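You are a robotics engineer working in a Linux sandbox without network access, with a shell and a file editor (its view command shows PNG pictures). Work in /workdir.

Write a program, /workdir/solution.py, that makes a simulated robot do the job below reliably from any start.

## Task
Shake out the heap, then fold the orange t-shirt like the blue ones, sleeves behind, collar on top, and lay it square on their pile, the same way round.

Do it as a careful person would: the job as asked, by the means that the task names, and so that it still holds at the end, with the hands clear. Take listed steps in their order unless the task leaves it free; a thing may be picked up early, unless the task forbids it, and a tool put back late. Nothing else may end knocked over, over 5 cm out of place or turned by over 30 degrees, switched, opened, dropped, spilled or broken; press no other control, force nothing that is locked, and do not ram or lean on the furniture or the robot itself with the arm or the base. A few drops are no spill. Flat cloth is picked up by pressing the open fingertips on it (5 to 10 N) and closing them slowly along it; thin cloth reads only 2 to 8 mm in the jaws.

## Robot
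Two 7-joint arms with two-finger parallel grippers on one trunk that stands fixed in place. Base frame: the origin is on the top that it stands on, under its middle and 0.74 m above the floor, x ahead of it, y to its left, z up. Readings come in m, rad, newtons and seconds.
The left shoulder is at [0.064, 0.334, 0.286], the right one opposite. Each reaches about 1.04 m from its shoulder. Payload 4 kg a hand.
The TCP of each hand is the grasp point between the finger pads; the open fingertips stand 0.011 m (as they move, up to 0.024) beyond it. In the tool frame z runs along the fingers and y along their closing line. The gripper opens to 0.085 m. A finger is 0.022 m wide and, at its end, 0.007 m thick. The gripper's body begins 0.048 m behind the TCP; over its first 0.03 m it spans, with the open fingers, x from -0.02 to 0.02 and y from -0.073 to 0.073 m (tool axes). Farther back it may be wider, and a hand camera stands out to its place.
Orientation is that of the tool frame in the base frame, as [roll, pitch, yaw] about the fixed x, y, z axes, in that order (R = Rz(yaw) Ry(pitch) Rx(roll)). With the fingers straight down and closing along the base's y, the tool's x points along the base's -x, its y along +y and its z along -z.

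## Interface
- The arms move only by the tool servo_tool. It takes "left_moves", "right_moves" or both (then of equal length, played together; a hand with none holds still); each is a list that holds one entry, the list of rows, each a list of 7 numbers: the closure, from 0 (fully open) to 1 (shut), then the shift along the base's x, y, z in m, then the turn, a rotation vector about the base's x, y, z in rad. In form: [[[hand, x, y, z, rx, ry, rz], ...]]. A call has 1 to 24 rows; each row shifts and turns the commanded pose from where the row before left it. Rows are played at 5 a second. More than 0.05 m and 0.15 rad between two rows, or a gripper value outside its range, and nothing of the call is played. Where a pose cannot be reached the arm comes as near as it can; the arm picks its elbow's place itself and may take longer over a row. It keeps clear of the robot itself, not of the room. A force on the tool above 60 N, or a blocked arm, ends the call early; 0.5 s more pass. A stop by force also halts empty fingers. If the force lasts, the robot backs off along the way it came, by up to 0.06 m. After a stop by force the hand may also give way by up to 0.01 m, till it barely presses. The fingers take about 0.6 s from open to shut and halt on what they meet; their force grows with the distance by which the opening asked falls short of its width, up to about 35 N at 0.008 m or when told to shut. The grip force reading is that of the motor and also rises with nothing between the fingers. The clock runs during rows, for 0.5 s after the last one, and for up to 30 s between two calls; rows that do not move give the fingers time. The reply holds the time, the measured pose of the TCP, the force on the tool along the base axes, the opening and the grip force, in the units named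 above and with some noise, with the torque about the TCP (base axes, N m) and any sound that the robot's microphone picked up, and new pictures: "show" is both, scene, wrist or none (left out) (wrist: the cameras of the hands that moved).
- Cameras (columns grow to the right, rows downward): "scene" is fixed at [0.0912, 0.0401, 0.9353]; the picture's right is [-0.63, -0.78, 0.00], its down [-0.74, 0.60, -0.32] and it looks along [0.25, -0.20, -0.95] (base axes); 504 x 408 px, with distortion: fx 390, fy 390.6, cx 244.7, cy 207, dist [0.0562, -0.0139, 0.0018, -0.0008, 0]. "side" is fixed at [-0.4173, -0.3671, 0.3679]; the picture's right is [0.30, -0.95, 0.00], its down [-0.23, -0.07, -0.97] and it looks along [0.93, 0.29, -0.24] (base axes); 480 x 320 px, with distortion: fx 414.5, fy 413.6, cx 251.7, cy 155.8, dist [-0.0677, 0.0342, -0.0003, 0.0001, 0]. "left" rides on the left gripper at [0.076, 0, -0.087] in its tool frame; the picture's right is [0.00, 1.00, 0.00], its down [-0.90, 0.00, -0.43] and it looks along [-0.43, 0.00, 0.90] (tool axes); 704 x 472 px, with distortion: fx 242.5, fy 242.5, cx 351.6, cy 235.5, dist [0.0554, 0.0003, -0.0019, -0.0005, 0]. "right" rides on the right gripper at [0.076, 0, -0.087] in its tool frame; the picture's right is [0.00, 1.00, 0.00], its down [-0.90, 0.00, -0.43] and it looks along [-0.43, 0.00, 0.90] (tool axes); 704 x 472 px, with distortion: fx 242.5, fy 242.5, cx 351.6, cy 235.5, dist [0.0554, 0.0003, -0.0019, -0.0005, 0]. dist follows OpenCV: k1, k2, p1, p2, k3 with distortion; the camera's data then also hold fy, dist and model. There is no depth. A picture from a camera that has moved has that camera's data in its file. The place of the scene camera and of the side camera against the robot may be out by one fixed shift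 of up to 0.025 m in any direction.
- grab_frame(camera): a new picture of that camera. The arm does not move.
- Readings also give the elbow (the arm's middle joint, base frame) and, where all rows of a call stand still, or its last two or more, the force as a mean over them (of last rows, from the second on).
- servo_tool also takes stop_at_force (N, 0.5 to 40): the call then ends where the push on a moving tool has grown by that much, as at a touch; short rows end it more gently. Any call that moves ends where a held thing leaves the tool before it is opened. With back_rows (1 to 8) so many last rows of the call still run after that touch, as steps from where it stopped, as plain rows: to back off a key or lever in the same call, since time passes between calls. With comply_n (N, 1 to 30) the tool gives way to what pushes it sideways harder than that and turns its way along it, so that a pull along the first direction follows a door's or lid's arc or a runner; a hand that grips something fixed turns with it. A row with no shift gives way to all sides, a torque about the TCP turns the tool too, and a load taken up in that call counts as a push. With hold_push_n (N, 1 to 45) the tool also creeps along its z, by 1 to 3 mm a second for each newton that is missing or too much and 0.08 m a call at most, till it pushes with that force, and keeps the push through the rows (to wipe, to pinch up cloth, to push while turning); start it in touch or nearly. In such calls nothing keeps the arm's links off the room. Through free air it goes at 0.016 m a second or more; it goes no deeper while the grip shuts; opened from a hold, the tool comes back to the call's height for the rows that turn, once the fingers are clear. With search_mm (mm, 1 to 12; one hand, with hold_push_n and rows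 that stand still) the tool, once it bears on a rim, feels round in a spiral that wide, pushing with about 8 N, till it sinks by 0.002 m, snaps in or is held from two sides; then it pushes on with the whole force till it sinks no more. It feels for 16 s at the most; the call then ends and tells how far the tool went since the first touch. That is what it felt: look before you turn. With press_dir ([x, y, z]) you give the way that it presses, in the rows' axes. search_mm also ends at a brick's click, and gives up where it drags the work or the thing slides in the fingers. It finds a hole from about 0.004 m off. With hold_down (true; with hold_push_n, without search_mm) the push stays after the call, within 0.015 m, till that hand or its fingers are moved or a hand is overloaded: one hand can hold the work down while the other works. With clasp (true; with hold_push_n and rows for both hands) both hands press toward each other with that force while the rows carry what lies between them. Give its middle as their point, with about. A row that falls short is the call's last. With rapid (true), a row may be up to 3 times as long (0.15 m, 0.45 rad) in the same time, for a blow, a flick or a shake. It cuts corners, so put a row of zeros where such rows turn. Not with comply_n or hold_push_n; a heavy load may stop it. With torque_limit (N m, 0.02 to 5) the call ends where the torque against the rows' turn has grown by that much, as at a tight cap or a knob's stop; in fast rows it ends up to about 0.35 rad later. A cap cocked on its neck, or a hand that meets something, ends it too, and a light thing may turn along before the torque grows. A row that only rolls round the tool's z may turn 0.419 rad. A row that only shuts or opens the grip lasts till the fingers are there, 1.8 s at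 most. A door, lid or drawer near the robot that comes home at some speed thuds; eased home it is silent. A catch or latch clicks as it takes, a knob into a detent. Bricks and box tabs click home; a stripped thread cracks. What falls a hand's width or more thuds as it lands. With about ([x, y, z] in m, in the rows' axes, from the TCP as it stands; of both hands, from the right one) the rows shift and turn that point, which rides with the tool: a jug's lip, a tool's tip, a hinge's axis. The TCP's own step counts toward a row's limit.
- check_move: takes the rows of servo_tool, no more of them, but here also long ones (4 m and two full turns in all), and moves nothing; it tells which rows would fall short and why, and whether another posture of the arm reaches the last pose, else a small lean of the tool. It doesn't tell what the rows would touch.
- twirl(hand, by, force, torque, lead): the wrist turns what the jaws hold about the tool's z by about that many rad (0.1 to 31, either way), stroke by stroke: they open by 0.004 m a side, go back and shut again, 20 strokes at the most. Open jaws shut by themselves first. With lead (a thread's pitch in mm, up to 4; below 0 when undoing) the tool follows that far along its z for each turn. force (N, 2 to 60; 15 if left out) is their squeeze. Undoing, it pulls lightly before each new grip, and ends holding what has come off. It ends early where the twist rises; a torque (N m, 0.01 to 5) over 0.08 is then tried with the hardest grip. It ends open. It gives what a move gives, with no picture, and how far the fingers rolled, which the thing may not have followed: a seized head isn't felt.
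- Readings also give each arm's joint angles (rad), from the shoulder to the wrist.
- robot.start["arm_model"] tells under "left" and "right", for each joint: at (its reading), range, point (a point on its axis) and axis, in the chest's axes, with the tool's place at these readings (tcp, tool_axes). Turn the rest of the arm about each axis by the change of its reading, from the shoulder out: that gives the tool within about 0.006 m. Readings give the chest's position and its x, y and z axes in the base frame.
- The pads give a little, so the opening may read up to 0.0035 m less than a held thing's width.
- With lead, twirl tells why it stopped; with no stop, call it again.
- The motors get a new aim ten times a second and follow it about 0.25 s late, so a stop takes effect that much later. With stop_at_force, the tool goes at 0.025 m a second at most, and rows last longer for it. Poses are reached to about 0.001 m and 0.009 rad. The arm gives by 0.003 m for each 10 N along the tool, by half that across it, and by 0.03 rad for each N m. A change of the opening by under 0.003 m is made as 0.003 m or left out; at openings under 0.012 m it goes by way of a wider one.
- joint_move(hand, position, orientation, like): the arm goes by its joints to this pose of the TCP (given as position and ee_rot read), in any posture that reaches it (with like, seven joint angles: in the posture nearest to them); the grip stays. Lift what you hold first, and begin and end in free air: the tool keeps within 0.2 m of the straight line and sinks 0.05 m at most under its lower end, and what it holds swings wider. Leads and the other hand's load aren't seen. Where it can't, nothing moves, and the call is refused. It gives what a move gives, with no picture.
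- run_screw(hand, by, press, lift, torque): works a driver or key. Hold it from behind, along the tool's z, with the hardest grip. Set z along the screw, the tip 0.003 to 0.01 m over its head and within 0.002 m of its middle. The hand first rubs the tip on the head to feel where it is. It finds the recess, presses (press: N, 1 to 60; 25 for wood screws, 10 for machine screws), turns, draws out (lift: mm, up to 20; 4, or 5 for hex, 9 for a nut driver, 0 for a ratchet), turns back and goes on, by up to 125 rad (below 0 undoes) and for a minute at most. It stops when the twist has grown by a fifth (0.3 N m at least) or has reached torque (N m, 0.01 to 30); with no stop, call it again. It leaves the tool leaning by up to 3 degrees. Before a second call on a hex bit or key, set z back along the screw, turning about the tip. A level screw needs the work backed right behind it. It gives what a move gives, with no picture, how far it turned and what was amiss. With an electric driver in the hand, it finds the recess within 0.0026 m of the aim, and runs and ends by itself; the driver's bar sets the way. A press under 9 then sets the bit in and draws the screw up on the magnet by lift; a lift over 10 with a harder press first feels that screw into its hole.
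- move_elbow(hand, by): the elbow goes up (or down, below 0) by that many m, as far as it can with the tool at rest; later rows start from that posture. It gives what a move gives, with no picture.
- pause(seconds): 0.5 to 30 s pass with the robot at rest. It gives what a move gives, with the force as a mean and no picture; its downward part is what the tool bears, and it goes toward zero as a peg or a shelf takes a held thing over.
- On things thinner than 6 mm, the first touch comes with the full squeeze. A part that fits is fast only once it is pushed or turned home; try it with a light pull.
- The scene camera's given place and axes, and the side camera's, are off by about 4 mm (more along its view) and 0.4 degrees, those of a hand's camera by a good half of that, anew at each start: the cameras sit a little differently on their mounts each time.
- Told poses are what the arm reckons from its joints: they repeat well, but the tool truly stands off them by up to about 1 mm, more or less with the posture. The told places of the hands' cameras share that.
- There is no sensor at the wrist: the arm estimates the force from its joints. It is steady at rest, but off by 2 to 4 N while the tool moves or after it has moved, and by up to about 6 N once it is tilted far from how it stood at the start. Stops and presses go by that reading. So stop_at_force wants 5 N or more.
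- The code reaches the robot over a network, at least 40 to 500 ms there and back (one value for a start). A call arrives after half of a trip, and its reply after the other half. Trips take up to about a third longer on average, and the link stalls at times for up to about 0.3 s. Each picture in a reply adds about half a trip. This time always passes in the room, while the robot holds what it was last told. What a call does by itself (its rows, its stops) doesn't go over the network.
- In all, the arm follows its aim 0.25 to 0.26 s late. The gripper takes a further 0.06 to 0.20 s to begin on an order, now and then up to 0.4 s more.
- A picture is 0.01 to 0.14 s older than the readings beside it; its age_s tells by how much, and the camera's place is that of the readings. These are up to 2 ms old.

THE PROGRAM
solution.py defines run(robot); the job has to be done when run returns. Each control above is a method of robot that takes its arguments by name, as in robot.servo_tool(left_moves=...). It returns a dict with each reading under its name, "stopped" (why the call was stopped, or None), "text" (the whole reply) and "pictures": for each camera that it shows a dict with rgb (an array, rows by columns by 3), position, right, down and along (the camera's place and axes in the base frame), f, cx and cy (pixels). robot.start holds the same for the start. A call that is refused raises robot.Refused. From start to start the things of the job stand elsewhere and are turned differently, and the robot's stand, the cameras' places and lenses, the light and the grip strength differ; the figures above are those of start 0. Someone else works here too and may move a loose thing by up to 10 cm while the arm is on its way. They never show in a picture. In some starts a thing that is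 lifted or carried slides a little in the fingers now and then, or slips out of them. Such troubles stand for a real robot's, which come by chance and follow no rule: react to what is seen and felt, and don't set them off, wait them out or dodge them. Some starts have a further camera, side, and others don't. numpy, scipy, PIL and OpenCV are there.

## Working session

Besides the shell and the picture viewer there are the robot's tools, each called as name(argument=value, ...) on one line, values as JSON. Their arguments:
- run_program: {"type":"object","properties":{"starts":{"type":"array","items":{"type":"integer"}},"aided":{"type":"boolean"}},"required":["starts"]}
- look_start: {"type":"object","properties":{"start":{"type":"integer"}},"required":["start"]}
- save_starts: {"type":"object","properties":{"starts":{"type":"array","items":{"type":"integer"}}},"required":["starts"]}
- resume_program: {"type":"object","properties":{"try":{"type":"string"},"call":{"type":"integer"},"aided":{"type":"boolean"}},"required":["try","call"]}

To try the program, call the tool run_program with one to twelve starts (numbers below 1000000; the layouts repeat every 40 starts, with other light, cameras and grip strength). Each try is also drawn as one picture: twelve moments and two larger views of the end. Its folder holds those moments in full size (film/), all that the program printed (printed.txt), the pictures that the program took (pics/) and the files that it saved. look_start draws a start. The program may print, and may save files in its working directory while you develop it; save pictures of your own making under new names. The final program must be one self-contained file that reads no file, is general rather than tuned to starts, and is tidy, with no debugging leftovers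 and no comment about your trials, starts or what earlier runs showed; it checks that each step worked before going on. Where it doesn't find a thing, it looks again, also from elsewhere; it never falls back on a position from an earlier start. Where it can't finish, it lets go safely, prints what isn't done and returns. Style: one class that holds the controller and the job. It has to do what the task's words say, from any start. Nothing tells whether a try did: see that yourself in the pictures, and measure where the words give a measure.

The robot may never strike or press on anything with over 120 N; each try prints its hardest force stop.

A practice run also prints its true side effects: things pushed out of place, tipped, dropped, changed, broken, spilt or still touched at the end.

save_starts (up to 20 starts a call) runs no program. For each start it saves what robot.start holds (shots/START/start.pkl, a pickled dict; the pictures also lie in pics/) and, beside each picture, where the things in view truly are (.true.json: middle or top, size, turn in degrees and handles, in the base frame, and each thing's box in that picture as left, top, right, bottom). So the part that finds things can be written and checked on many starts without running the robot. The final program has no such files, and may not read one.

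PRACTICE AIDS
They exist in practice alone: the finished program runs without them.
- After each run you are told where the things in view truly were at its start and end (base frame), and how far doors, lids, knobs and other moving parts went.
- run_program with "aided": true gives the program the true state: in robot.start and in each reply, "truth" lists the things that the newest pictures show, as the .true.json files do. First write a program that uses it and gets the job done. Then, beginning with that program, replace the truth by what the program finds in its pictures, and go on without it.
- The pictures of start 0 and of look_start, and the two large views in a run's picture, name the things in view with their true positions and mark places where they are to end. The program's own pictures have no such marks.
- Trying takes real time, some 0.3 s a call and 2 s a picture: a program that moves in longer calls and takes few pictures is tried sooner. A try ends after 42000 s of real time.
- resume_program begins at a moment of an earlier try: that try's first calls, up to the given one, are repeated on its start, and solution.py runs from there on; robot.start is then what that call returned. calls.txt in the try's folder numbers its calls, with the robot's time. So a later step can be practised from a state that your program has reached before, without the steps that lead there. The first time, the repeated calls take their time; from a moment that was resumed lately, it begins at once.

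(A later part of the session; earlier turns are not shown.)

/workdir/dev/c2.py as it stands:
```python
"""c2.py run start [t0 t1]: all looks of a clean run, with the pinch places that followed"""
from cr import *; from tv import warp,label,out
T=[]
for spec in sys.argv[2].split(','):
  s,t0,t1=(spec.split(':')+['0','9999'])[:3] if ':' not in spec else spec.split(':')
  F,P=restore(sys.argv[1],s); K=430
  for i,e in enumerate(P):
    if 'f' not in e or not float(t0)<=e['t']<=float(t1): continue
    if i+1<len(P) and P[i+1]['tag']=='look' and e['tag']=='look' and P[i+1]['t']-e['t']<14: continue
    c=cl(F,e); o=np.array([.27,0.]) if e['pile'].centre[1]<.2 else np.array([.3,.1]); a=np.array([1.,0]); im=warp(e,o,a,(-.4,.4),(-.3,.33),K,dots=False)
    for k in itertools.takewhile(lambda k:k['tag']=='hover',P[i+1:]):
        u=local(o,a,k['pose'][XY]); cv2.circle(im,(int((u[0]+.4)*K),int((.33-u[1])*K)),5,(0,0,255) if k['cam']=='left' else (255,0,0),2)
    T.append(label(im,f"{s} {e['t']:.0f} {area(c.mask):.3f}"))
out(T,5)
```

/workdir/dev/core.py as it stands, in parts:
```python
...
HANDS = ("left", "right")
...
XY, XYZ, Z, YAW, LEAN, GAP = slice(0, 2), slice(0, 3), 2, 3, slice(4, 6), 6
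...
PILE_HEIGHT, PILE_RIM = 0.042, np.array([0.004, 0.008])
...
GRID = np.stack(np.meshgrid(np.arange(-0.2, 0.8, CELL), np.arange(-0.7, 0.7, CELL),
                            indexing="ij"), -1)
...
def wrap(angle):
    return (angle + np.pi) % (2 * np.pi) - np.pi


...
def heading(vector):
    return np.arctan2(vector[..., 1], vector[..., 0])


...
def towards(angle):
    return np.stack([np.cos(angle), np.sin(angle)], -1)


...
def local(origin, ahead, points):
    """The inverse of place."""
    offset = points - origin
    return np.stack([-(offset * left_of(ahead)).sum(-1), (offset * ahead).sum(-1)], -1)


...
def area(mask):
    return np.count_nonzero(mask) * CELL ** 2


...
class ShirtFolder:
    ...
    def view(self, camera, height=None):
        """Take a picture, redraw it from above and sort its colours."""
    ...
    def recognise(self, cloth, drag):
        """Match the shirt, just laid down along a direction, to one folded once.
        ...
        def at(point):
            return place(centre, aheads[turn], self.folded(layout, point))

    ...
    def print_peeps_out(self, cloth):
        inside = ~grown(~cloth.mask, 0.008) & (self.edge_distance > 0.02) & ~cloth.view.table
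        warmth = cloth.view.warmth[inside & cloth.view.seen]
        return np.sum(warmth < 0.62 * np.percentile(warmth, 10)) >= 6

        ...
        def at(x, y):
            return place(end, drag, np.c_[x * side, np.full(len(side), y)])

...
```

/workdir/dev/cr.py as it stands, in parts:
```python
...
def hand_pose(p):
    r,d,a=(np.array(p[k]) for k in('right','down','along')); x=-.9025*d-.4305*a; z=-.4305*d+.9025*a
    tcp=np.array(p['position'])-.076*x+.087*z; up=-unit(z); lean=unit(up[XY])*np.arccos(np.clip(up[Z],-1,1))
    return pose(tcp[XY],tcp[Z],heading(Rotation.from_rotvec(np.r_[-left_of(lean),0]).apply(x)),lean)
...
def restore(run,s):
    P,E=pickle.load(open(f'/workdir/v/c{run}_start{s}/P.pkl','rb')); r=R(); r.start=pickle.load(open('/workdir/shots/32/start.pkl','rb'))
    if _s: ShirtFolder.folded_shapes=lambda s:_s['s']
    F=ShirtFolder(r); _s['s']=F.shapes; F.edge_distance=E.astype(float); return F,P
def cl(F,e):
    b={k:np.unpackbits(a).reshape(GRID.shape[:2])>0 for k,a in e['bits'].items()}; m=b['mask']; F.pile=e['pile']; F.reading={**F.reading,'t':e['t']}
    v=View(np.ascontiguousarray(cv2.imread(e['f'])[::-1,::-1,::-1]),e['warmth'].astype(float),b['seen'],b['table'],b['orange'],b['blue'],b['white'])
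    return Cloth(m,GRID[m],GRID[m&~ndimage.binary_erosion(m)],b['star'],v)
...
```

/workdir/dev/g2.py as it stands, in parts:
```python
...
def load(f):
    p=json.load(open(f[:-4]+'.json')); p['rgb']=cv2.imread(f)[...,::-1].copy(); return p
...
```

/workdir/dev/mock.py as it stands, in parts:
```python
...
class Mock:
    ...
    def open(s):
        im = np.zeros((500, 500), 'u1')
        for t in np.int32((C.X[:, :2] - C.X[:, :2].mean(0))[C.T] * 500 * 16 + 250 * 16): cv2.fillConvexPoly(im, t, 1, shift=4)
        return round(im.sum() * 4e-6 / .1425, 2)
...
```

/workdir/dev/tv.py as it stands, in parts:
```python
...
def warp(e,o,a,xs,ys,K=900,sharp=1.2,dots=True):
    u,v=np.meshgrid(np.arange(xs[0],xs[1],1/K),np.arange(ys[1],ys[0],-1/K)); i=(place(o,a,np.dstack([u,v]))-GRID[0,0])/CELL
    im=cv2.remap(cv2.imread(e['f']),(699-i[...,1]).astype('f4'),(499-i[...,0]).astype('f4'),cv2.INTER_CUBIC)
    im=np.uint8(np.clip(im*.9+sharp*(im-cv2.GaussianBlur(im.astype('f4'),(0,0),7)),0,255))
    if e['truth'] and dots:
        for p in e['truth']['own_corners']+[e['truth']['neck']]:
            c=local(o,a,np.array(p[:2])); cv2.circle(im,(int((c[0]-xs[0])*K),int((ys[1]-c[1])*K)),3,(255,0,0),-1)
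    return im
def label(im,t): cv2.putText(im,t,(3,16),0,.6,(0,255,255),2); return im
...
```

View /workdir/v/a.png

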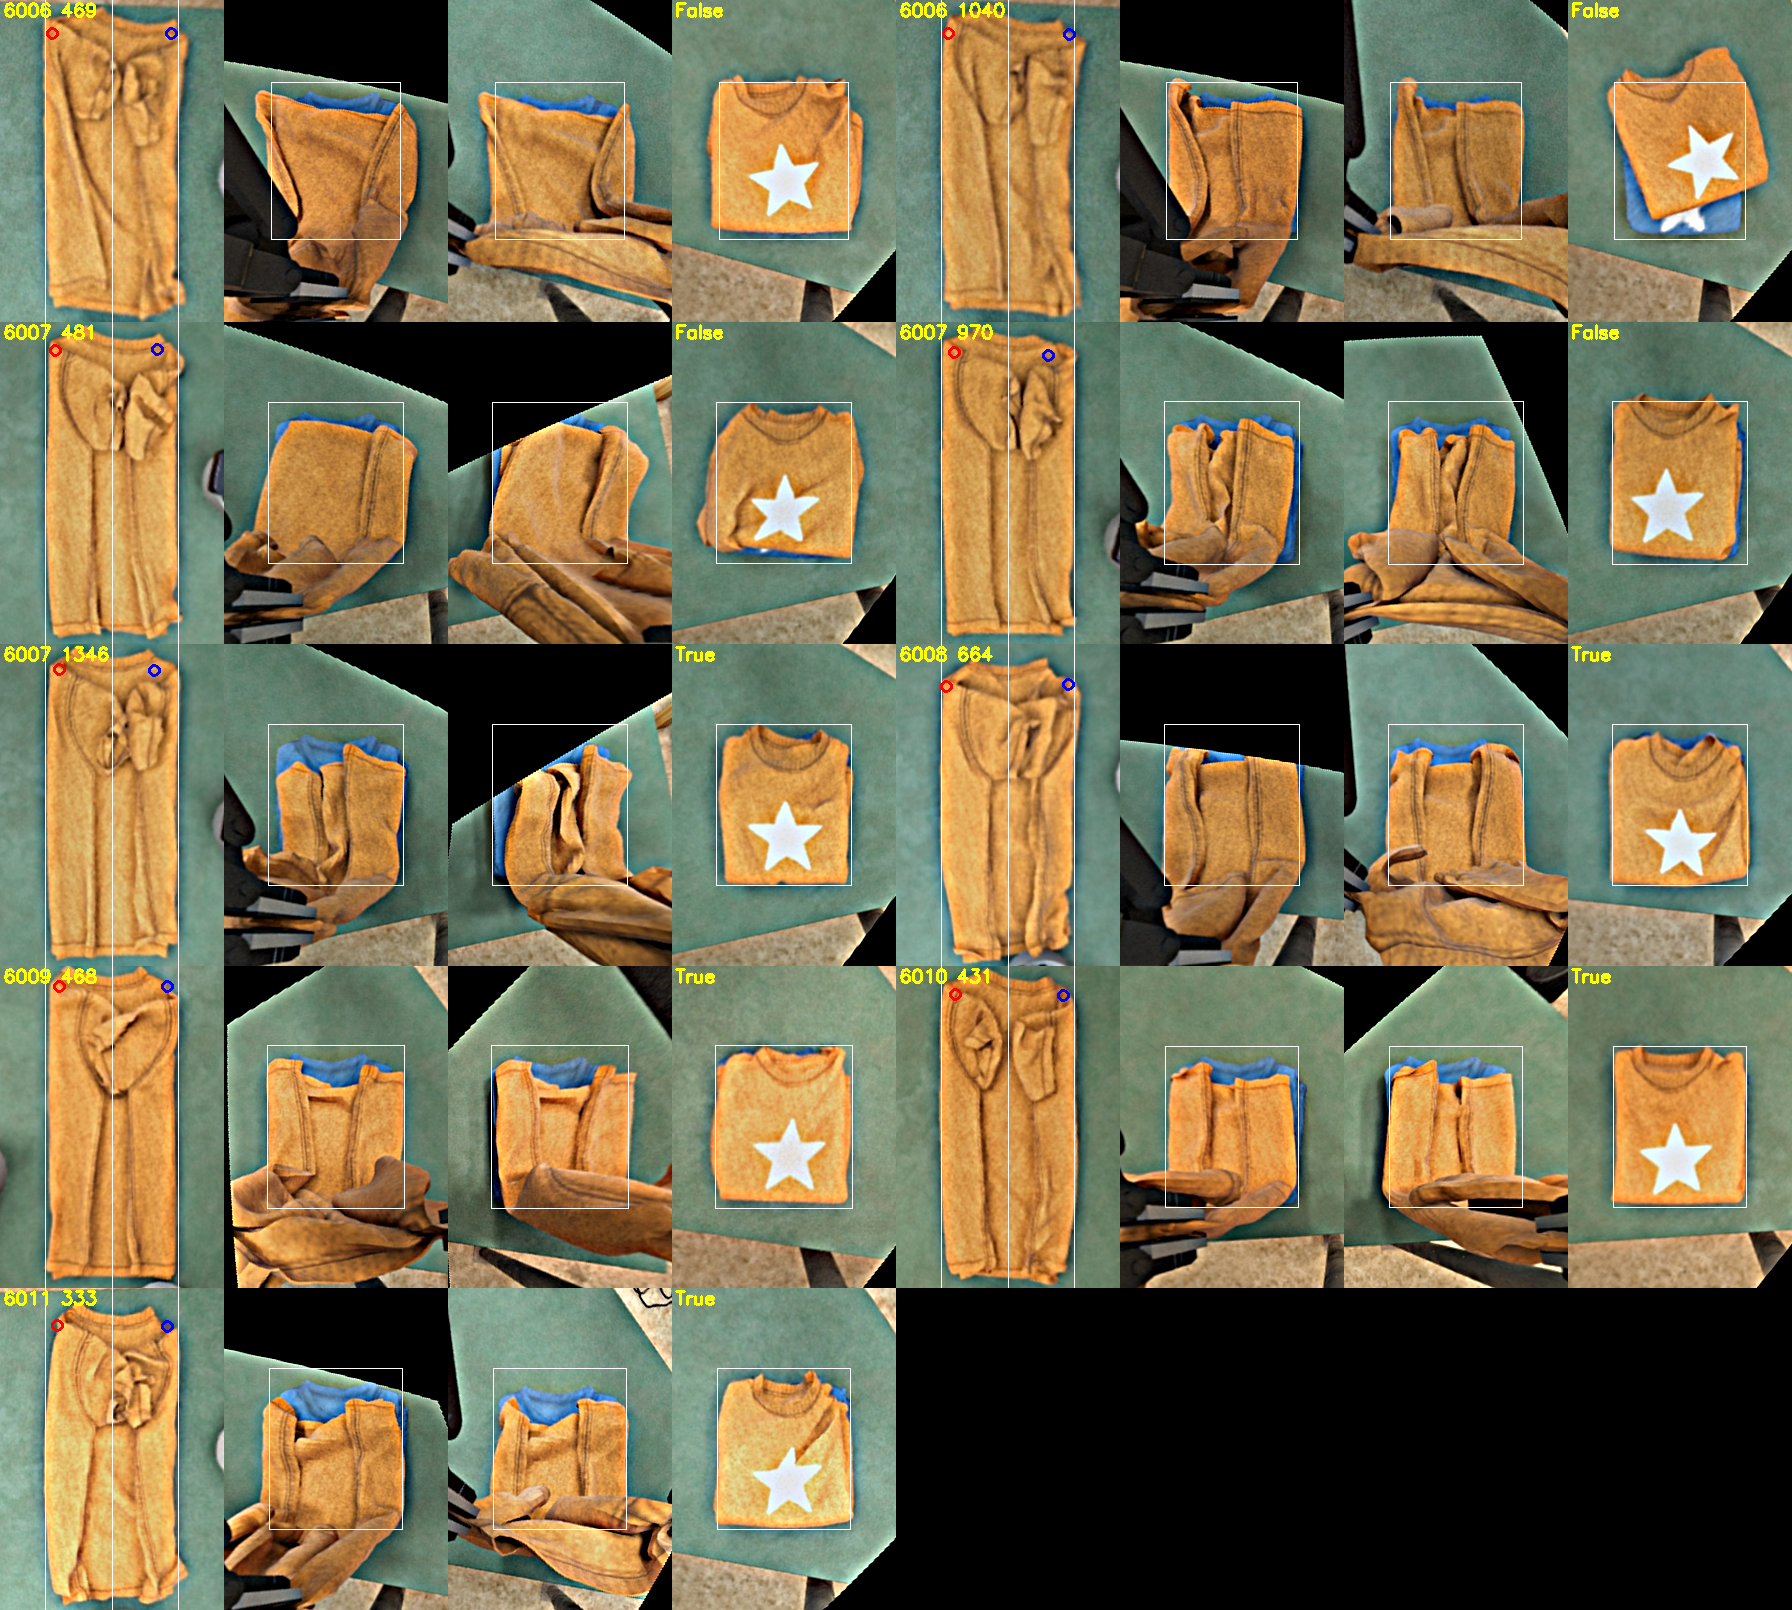

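```bash
cd /workdir; grep -n "" runs/016_start6011/calls.txt | tail -32 | cut -c1-150; grep -n "" runs/016_start6005/calls.txt | awk '$2>375 && $2<402' | cut -c1-150
```

```text
014: dev/p014, aided dbg CAP 10000, launched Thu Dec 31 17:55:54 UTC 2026
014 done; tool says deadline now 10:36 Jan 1
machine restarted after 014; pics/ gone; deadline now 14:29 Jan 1

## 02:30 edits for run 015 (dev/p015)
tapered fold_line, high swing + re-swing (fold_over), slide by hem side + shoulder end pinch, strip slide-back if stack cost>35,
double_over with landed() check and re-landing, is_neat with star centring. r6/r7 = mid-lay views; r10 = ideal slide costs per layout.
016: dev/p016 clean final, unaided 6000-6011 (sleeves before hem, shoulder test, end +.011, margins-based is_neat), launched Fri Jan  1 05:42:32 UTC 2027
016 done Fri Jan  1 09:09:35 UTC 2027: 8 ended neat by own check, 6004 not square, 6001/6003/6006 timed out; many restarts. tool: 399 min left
150:150 337.1 s servo_tool
151:151 339.2 s joint_move
152:152 342.6 s joint_move
153:153 343.4 s servo_tool
154:154 343.6 s grab_frame
155:155 346.9 s servo_tool
156:156 350.5 s joint_move
157:157 352.3 s servo_tool
158:158 352.5 s grab_frame
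159:159 352.9 s grab_frame
160:160 354.9 s servo_tool
161:161 357.5 s servo_tool
162:162 359.6 s servo_tool
163:163 366.1 s servo_tool
164:164 367.3 s servo_tool
165:165 368.6 s move_elbow
166:166 370.3 s pause
167:167 373.0 s servo_tool
168:168 373.1 s grab_frame
169:169 373.4 s grab_frame
170:170 376.2 s servo_tool
171:171 377.9 s pause
172:172 380.5 s servo_tool
173:173 380.7 s grab_frame
174:174 381.0 s grab_frame
175:175 384.0 s servo_tool
176:176 386.6 s servo_tool
177:177 389.9 s servo_tool
178:178 393.2 s joint_move
179:179 394.1 s servo_tool
180:180 394.2 s grab_frame
181:181 395.3 s servo_tool
165:165 376.0 s pause
166:166 379.1 s servo_tool
167:167 379.2 s grab_frame
168:168 379.4 s grab_frame
169:169 382.3 s servo_tool
170:170 385.9 s servo_tool
171:171 390.7 s servo_tool
172:172 392.7 s joint_move
173:173 395.7 s joint_move
174:174 396.5 s servo_tool
175:175 396.6 s grab_frame
176:176 399.0 s servo_tool
177:177 399.8 s servo_tool
178:178 399.9 s grab_frame
```

```bash
cd /workdir/dev; cat > c4.py <<'E'
"""c4.py run starts: every landing, each side from its near camera"""
from cr import *; from tv import warp,label,out
T=[]
for s in sys.argv[2].split(','):
    F,P=restore(sys.argv[1],s); r=F.robot
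    for i,e in enumerate(P):
        if e['tag']!='end': continue
        p=e['pile']; F.pile=p; j=i-1; L=[]; K=620; row=[]
        while P[j]['tag']=='landed': L.insert(0,P[j]); j-=1
        for a,b in zip(L[::2],L[1::2]):
            pics={k['cam']:load(k['raw']) for k in(a,b)}; F.at={h:hand_pose(pics[h]) for h in HANDS}
            r.grab_frame=lambda camera:{'pictures':{camera:pics[camera]}}
            V={h:F.view(h,PILE_HEIGHT+.008) for h in HANDS}; x=local(p.centre,p.collar,GRID)[...,0]
            use=np.where(x>0,V['left'].seen|~V['right'].seen,~V['right'].seen)
            cv2.imwrite('/tmp/l.png',np.where(use[...,None],V['left'].rgb,V['right'].rgb)[::-1,::-1,::-1])
            B=warp(dict(f='/tmp/l.png',truth=None),p.centre,p.collar,(-.16,.16),(-.14,.14),K,dots=False)
            w,hh=p.size/2; cv2.rectangle(B,(int((.16-w)*K),int((.14-hh)*K)),(int((.16+w)*K),int((.14+hh)*K)),(255,255,255),1); row.append(label(B,f"{s} {a['t']:.0f}"))
            pickle.dump((V,p,dict(F.at)),open(f"/tmp/land_{s}_{a['t']:04.0f}.pkl",'wb'))
            if len(row)==1: print(s,int(a['t']),*[(h,np.int_(1000*local(p.centre,p.collar,F.at[h][XY])).tolist(),int(1000*F.at[h][Z]),local(0,p.collar,F.at[h][LEAN]).round(2).tolist(),round(float(wrap(F.at[h][YAW]-heading(p.collar))),2)) for h in HANDS])
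        T+=row+[0*B]*(3-len(row))
out(T,9)
E
time python3 c4.py 016 6000,6001,6002,6004,6005,6006,6007,6008,6009,6010,6011; grep -H "looked end" ../runs/015_start*/log.txt | sed 's/.*runs.//' | cut -c1-60 | sort -t[ -k2 -n | head -5
```

```text
6000 659 ('left', [70, -135], 265, [-0.04, 0.19], -1.47) ('right', [-68, -136], 263, [-0.36, 0.39], 1.45)
6000 1055 ('left', [73, -136], 268, [-0.03, 0.19], -1.48) ('right', [-71, -138], 268, [-0.29, 0.5], 1.58)
6001 713 ('left', [72, -136], 272, [-0.05, 0.29], -1.36) ('right', [-73, -136], 271, [-0.08, 0.1], -2.08)
6001 1227 ('left', [69, -137], 264, [-0.04, 0.3], -1.48) ('right', [-71, -136], 265, [-0.34, 0.71], 1.32)
6002 923 ('left', [70, -138], 262, [-0.0, -0.0], -1.47) ('right', [-70, -140], 262, [-0.65, 0.52], 1.62)
6002 1289 ('left', [73, -137], 263, [0.0, 0.0], -1.47) ('right', [-74, -139], 261, [-0.65, 0.39], 1.63)
6004 994 ('left', [72, -138], 271, [-0.02, 0.18], -1.37) ('right', [-72, -138], 270, [-0.09, -0.1], -2.08)
6004 1508 ('left', [71, -138], 274, [0.16, 0.2], -1.12) ('right', [-72, -138], 273, [-0.08, -0.1], -1.97)
6005 379 ('left', [72, -137], 263, [-0.0, 0.0], -1.47) ('right', [-72, -136], 263, [-0.54, 0.06], 1.63)
6005 1058 ('left', [68, -136], 254, [-0.0, 0.0], -1.47) ('right', [-68, -136], 255, [-0.53, 0.06], 1.62)
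6005 1756 ('left', [69, -136], 255, [0.0, 0.01], -1.47) ('right', [-70, -136], 256, [-0.54, 0.05], 1.63)
6006 513 ('left', [79, -132], 262, [-0.25, 0.45], -1.49) ('right', [-79, -134], 263, [-0.18, 0.05], -1.94)
6006 1080 ('left', [78, -133], 265, [-0.14, 0.52], -1.5) ('right', [-77, -134], 264, [-0.07, 0.11], -2.08)
6007 519 ('left', [73, -137], 271, [-0.04, 0.19], -1.48) ('right', [-73, -138], 271, [-0.37, 0.39], 1.45)
6007 997 ('left', [72, -137], 265, [-0.04, 0.18], -1.59) ('right', [-73, -139], 265, [-0.28, 0.03], -1.27)
6007 1381 ('left', [72, -138], 274, [-0.04, 0.18], -1.6) ('right', [-72, -138], 273, [-0.29, 0.5], 1.59)
6008 705 ('left', [75, -138], 252, [-0.25, 0.3], -1.37) ('right', [-77, -138], 252, [-0.26, 0.12], -2.09)
6009 496 ('left', [71, -139], 282, [0.21, 0.15], 1.67) ('right', [-70, -139], 281, [-0.18, 0.02], 1.62)
6010 469 ('left', [72, -135], 269, [-0.0, 0.0], -1.47) ('right', [-74, -134], 270, [-0.28, 0.24], 1.62)
6011 373 ('left', [65, -136], 257, [-0.11, 0.4], -1.37) ('right', [-69, -136], 257, [-0.18, 0.03], -2.08)
015_start5011/log.txt:[325s 3435 #164] looked end l [0.36, 0
015_start5033/log.txt:[367s 3322 #171] looked end l [0.424, 
015_start5026/log.txt:[453s 4210 #205] looked end l [0.498, 
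015_start5005/log.txt:[467s 4378 #192] looked end l [0.428, 
015_start5036/log.txt:[485s 4255 #213] looked end l [0.36, 0
real	0m7.006s
user	0m6.310s
sys	0m0.723s
```

View /workdir/v/a.png

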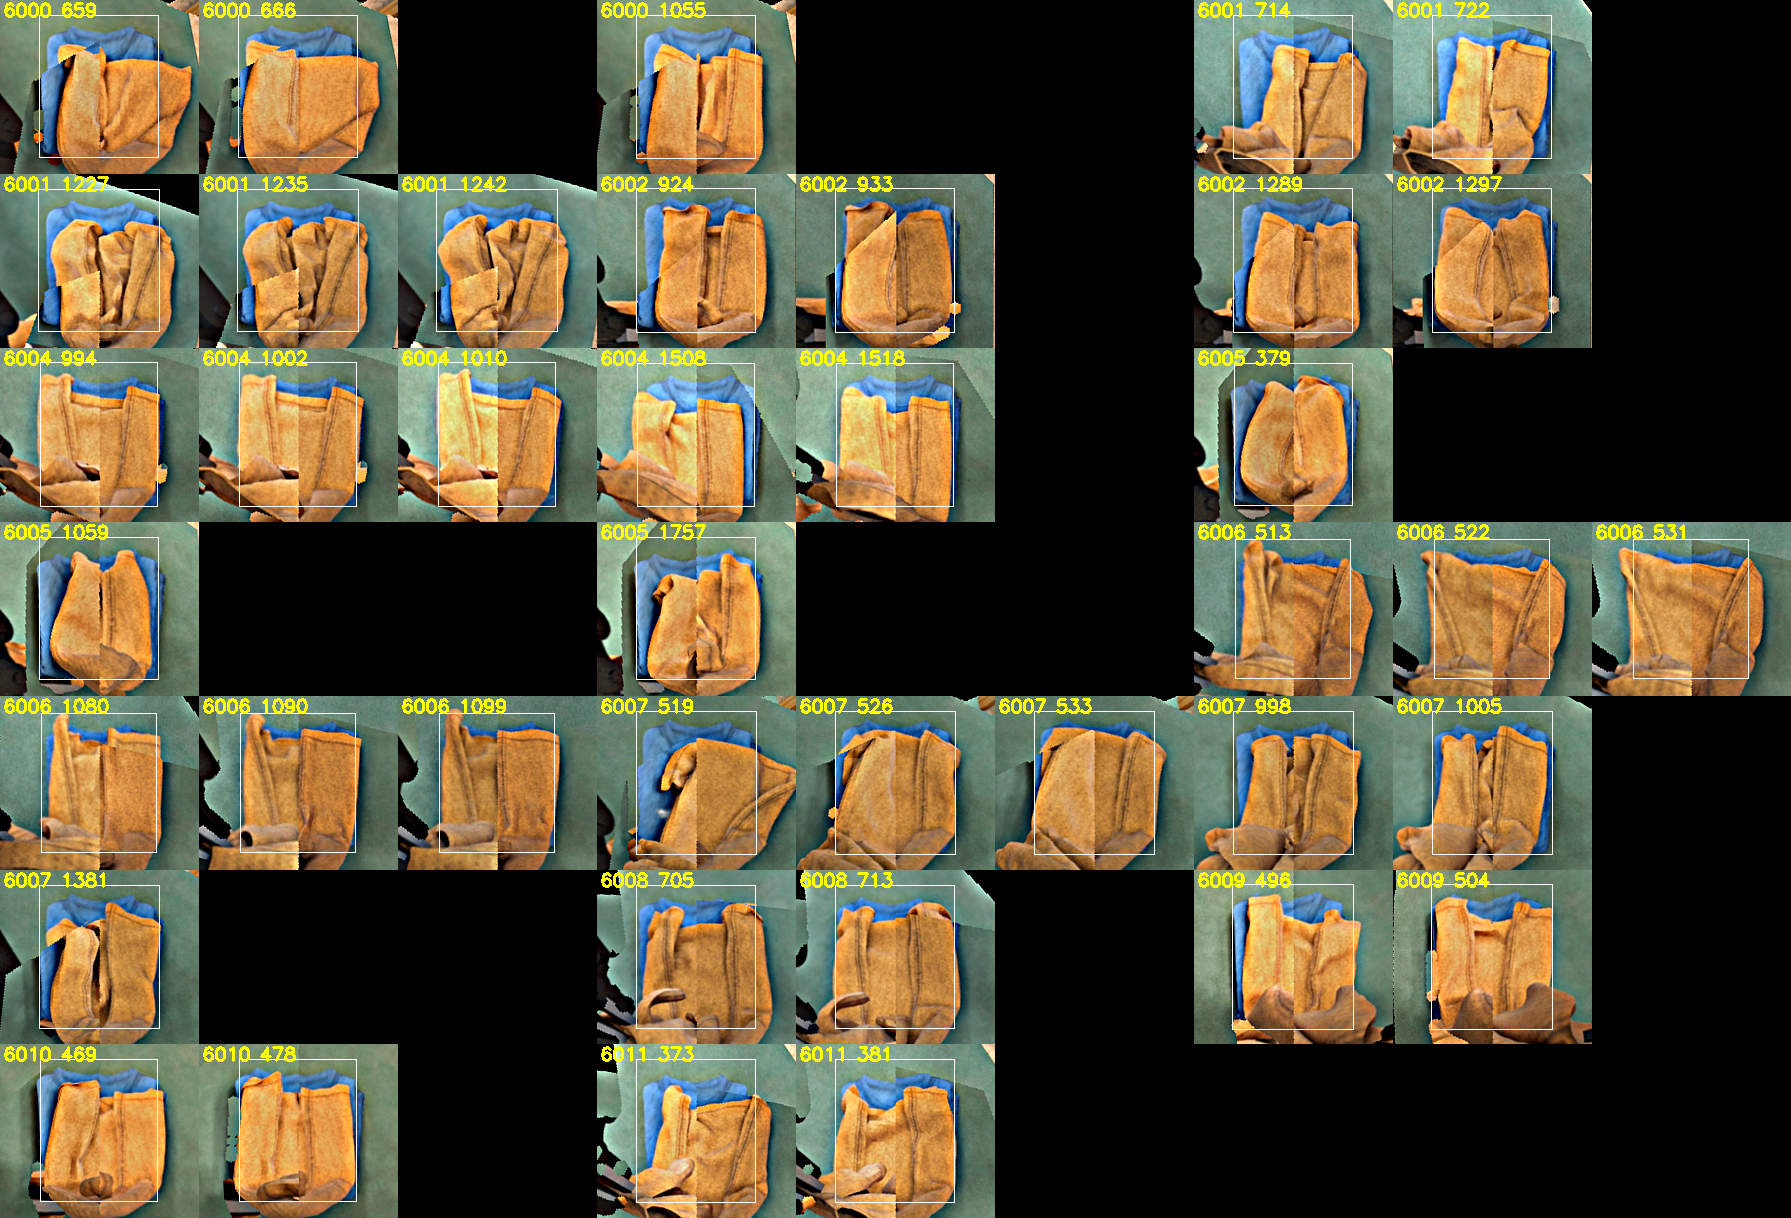

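```bash
cd /workdir/dev; ls -l --time-style=full-iso ../runs/016_start6005/pics/*.png | awk '{print $7,$9}' | sed -n '5p;30p;60p'; cat > c5.py <<'E'
"""c5.py run: looks followed by a hem pinch with cuffs held before; what recognise says"""
from cr import *; from tv import warp,label,out
T=[]
for spec in sys.argv[2].split(','):
    s,*ts=spec.split(':'); F,P=restore(sys.argv[1],s); Ls=[i for i,e in enumerate(P) if e['tag']=='look']
    for t in ts:
        i=min(Ls,key=lambda i:abs(P[i]['t']-float(t))); e=P[i]; c=cl(F,e)
        best=max(((F.recognise(c,towards(a)),a) for a in np.radians(np.arange(0,360,30))),key=lambda z:z[0].match); sh,a=best
        K=800; o=c.points.mean(0); ah=towards(a); im=warp(e,o,ah,(-.27,.27),(-.22,.22),K,dots=False)
        for k in itertools.takewhile(lambda k:k['tag']=='hover',P[i+1:]):
            u=local(o,ah,k['pose'][XY]); cv2.circle(im,(int((u[0]+.27)*K),int((.22-u[1])*K)),5,(0,0,255) if k['cam']=='left' else (255,0,0),2)
        T.append(label(im,f"{s} {e['t']:.0f} m{sh.match:.2f} up={sh.face_up} st{area(c.star)*1e4:.0f} pk{int(F.print_peeps_out(c))}"))
out(T,4)
E
time python3 c5.py 016 6002:162:219:290:358:400:448:500:546,6001:162:966:1479,6006:292
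```

```text
00:00:00.000000000 ../runs/016_start6005/pics/006_left.png
00:00:00.000000000 ../runs/016_start6005/pics/166_right.png
00:00:00.000000000 ../runs/016_start6005/pics/354_right.png
real	0m4.461s
user	0m7.969s
sys	0m0.159s
```

View /workdir/v/a.png

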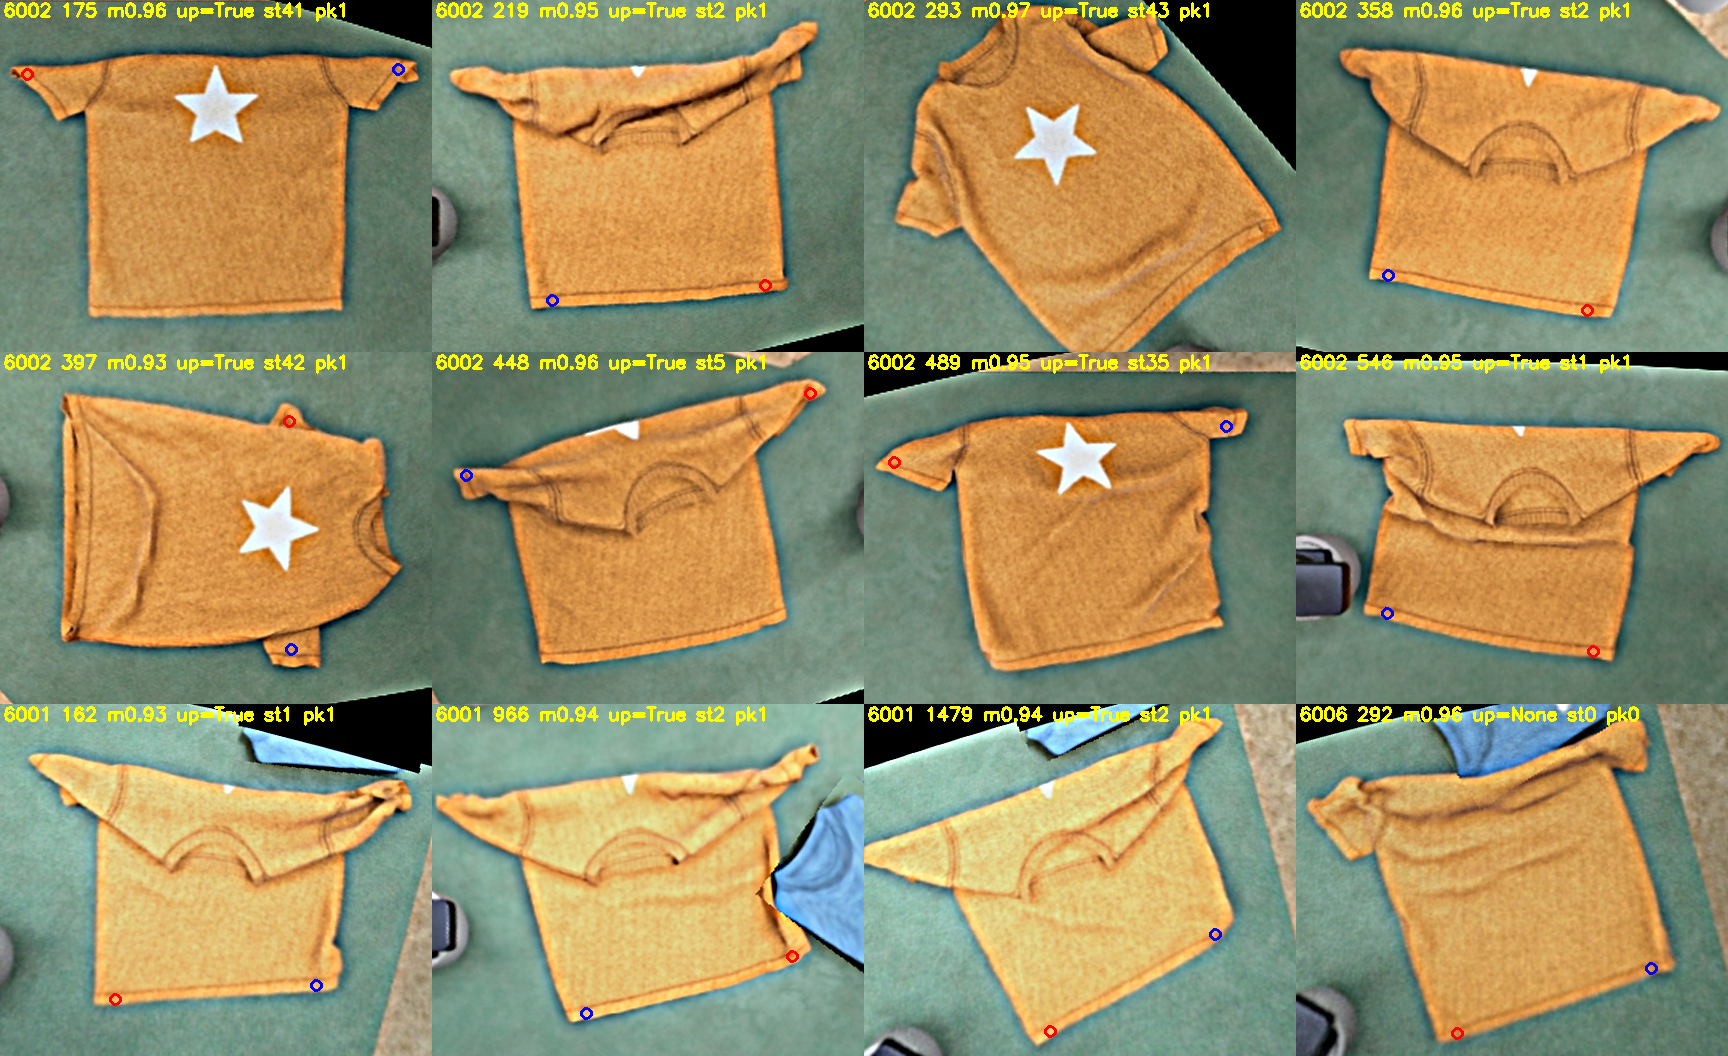

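```bash
cd /workdir/dev; python3 c2.py 016 6004:0:960,6000:0:560
```

```text
(no output)
```

View /workdir/v/a.png

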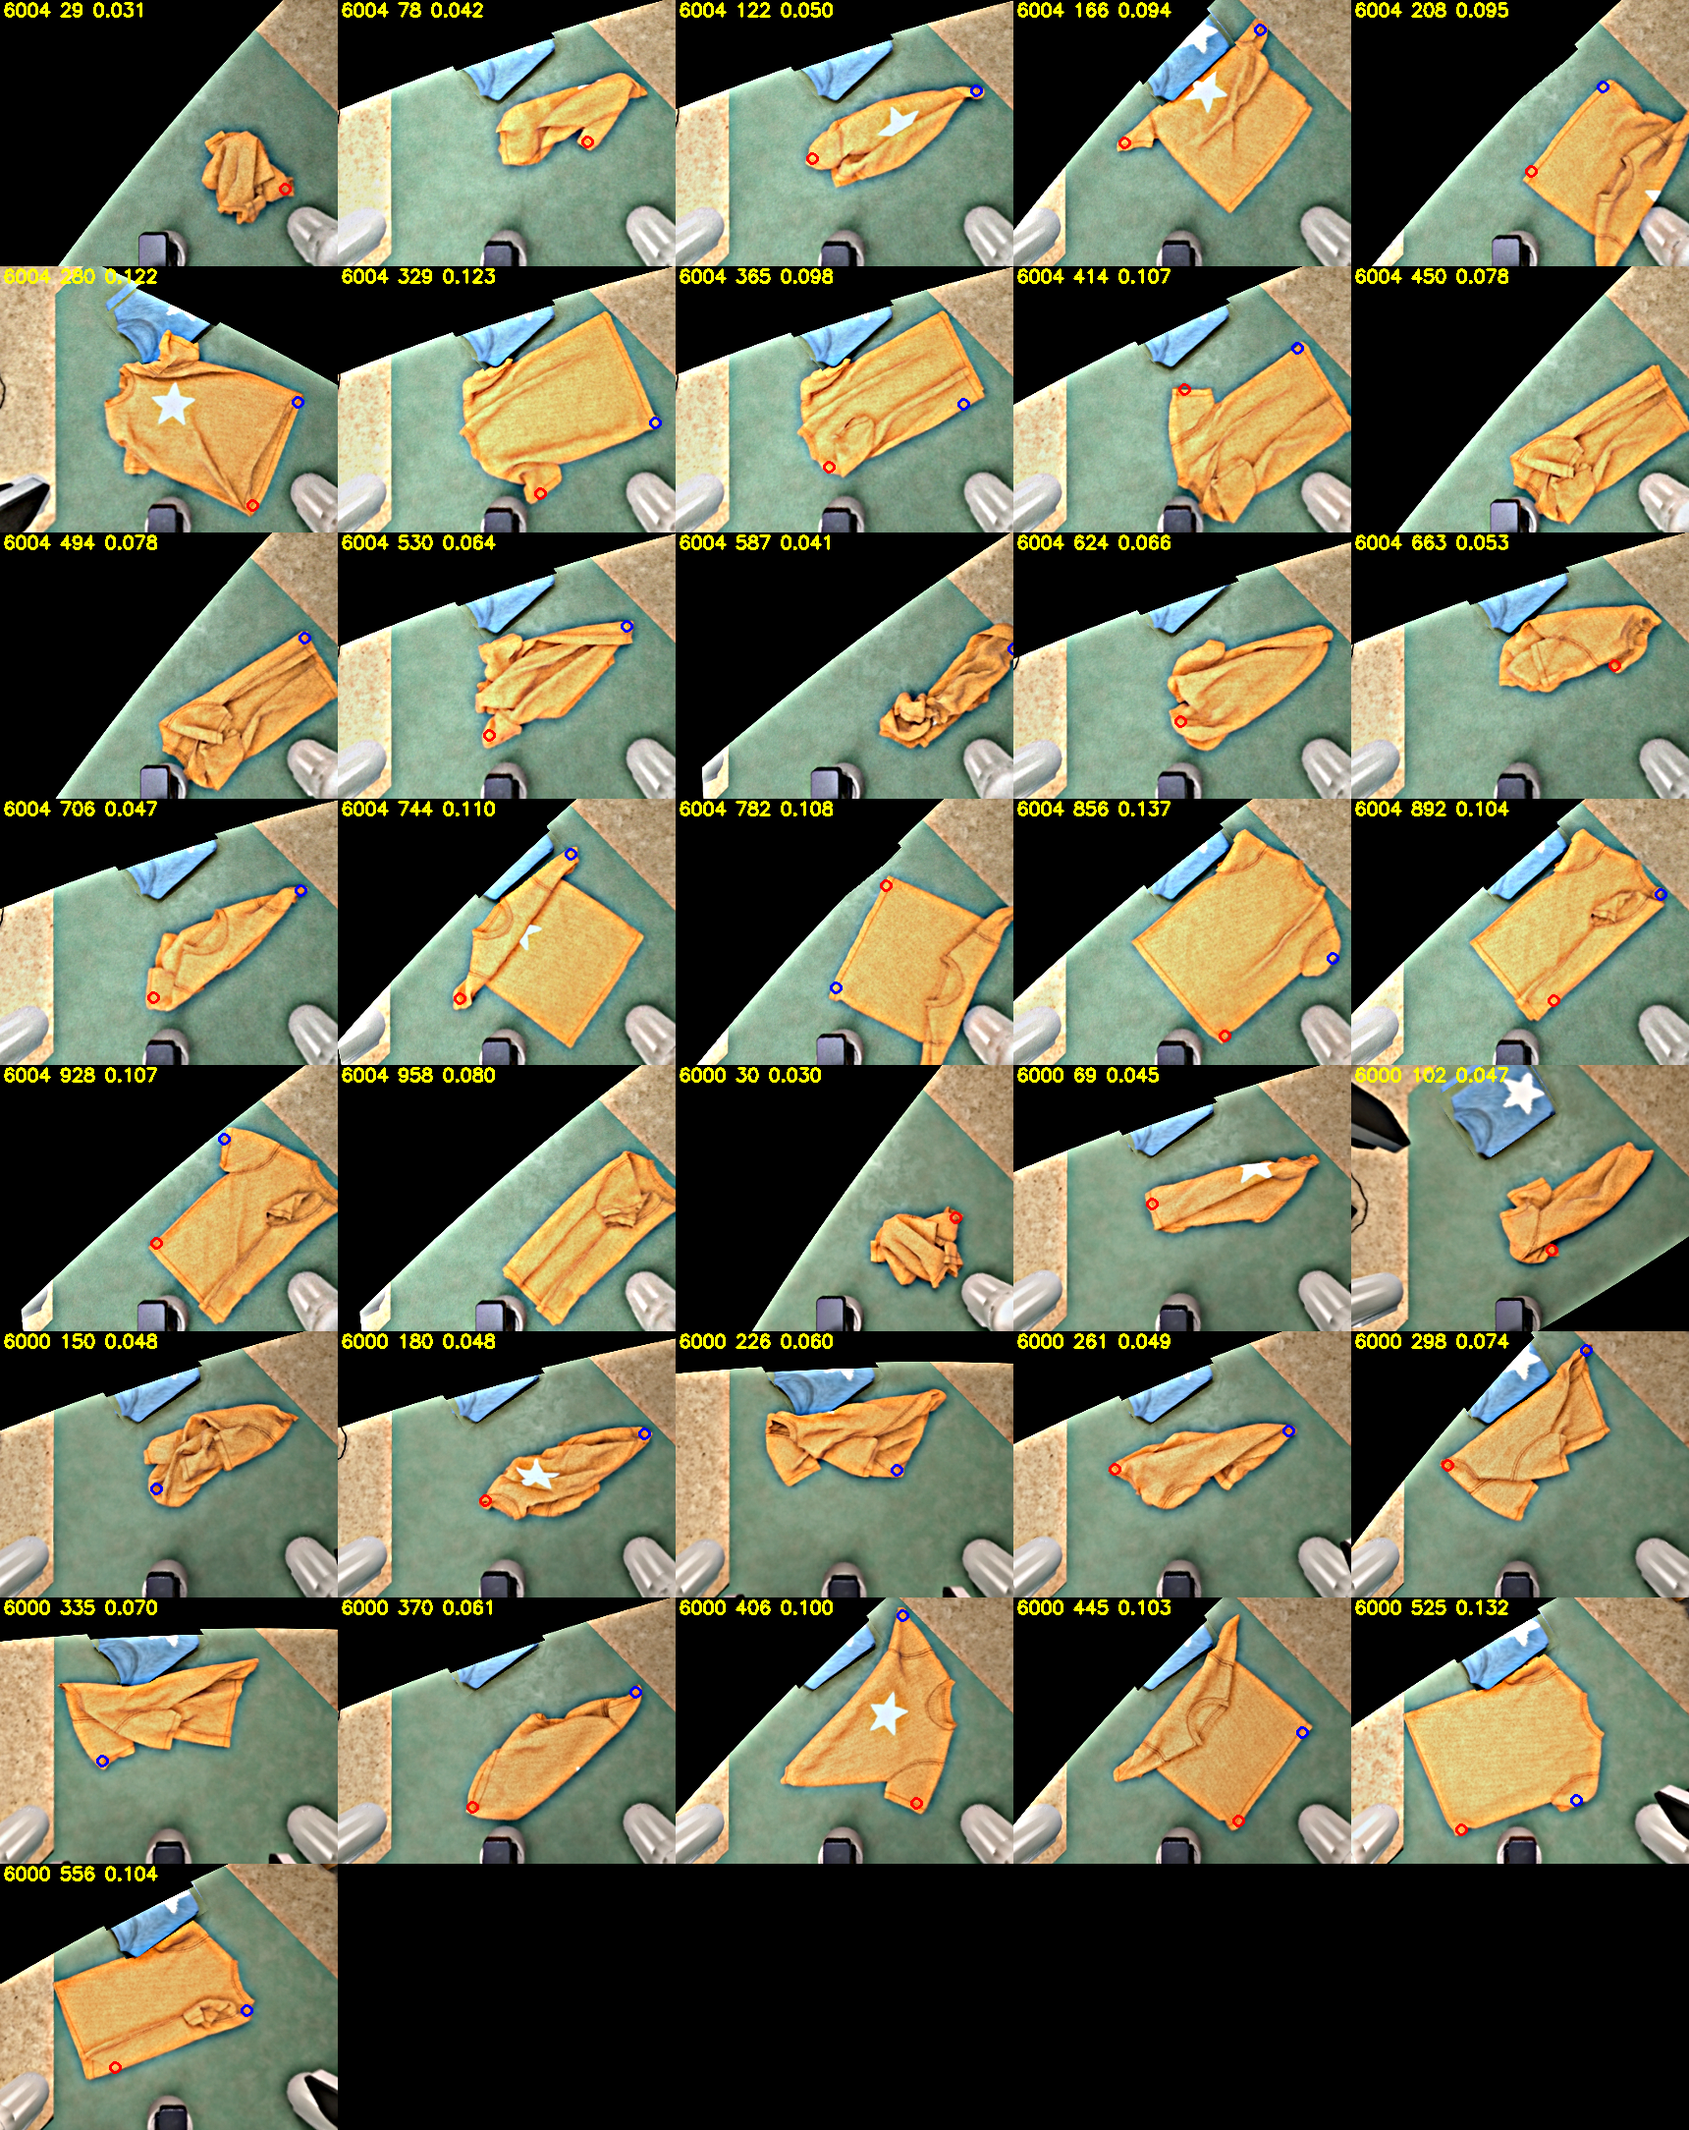

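```bash
cd /workdir/dev; python3 c2.py 016 6003:0:1420,6008:0:540
```

```text
(no output)
```

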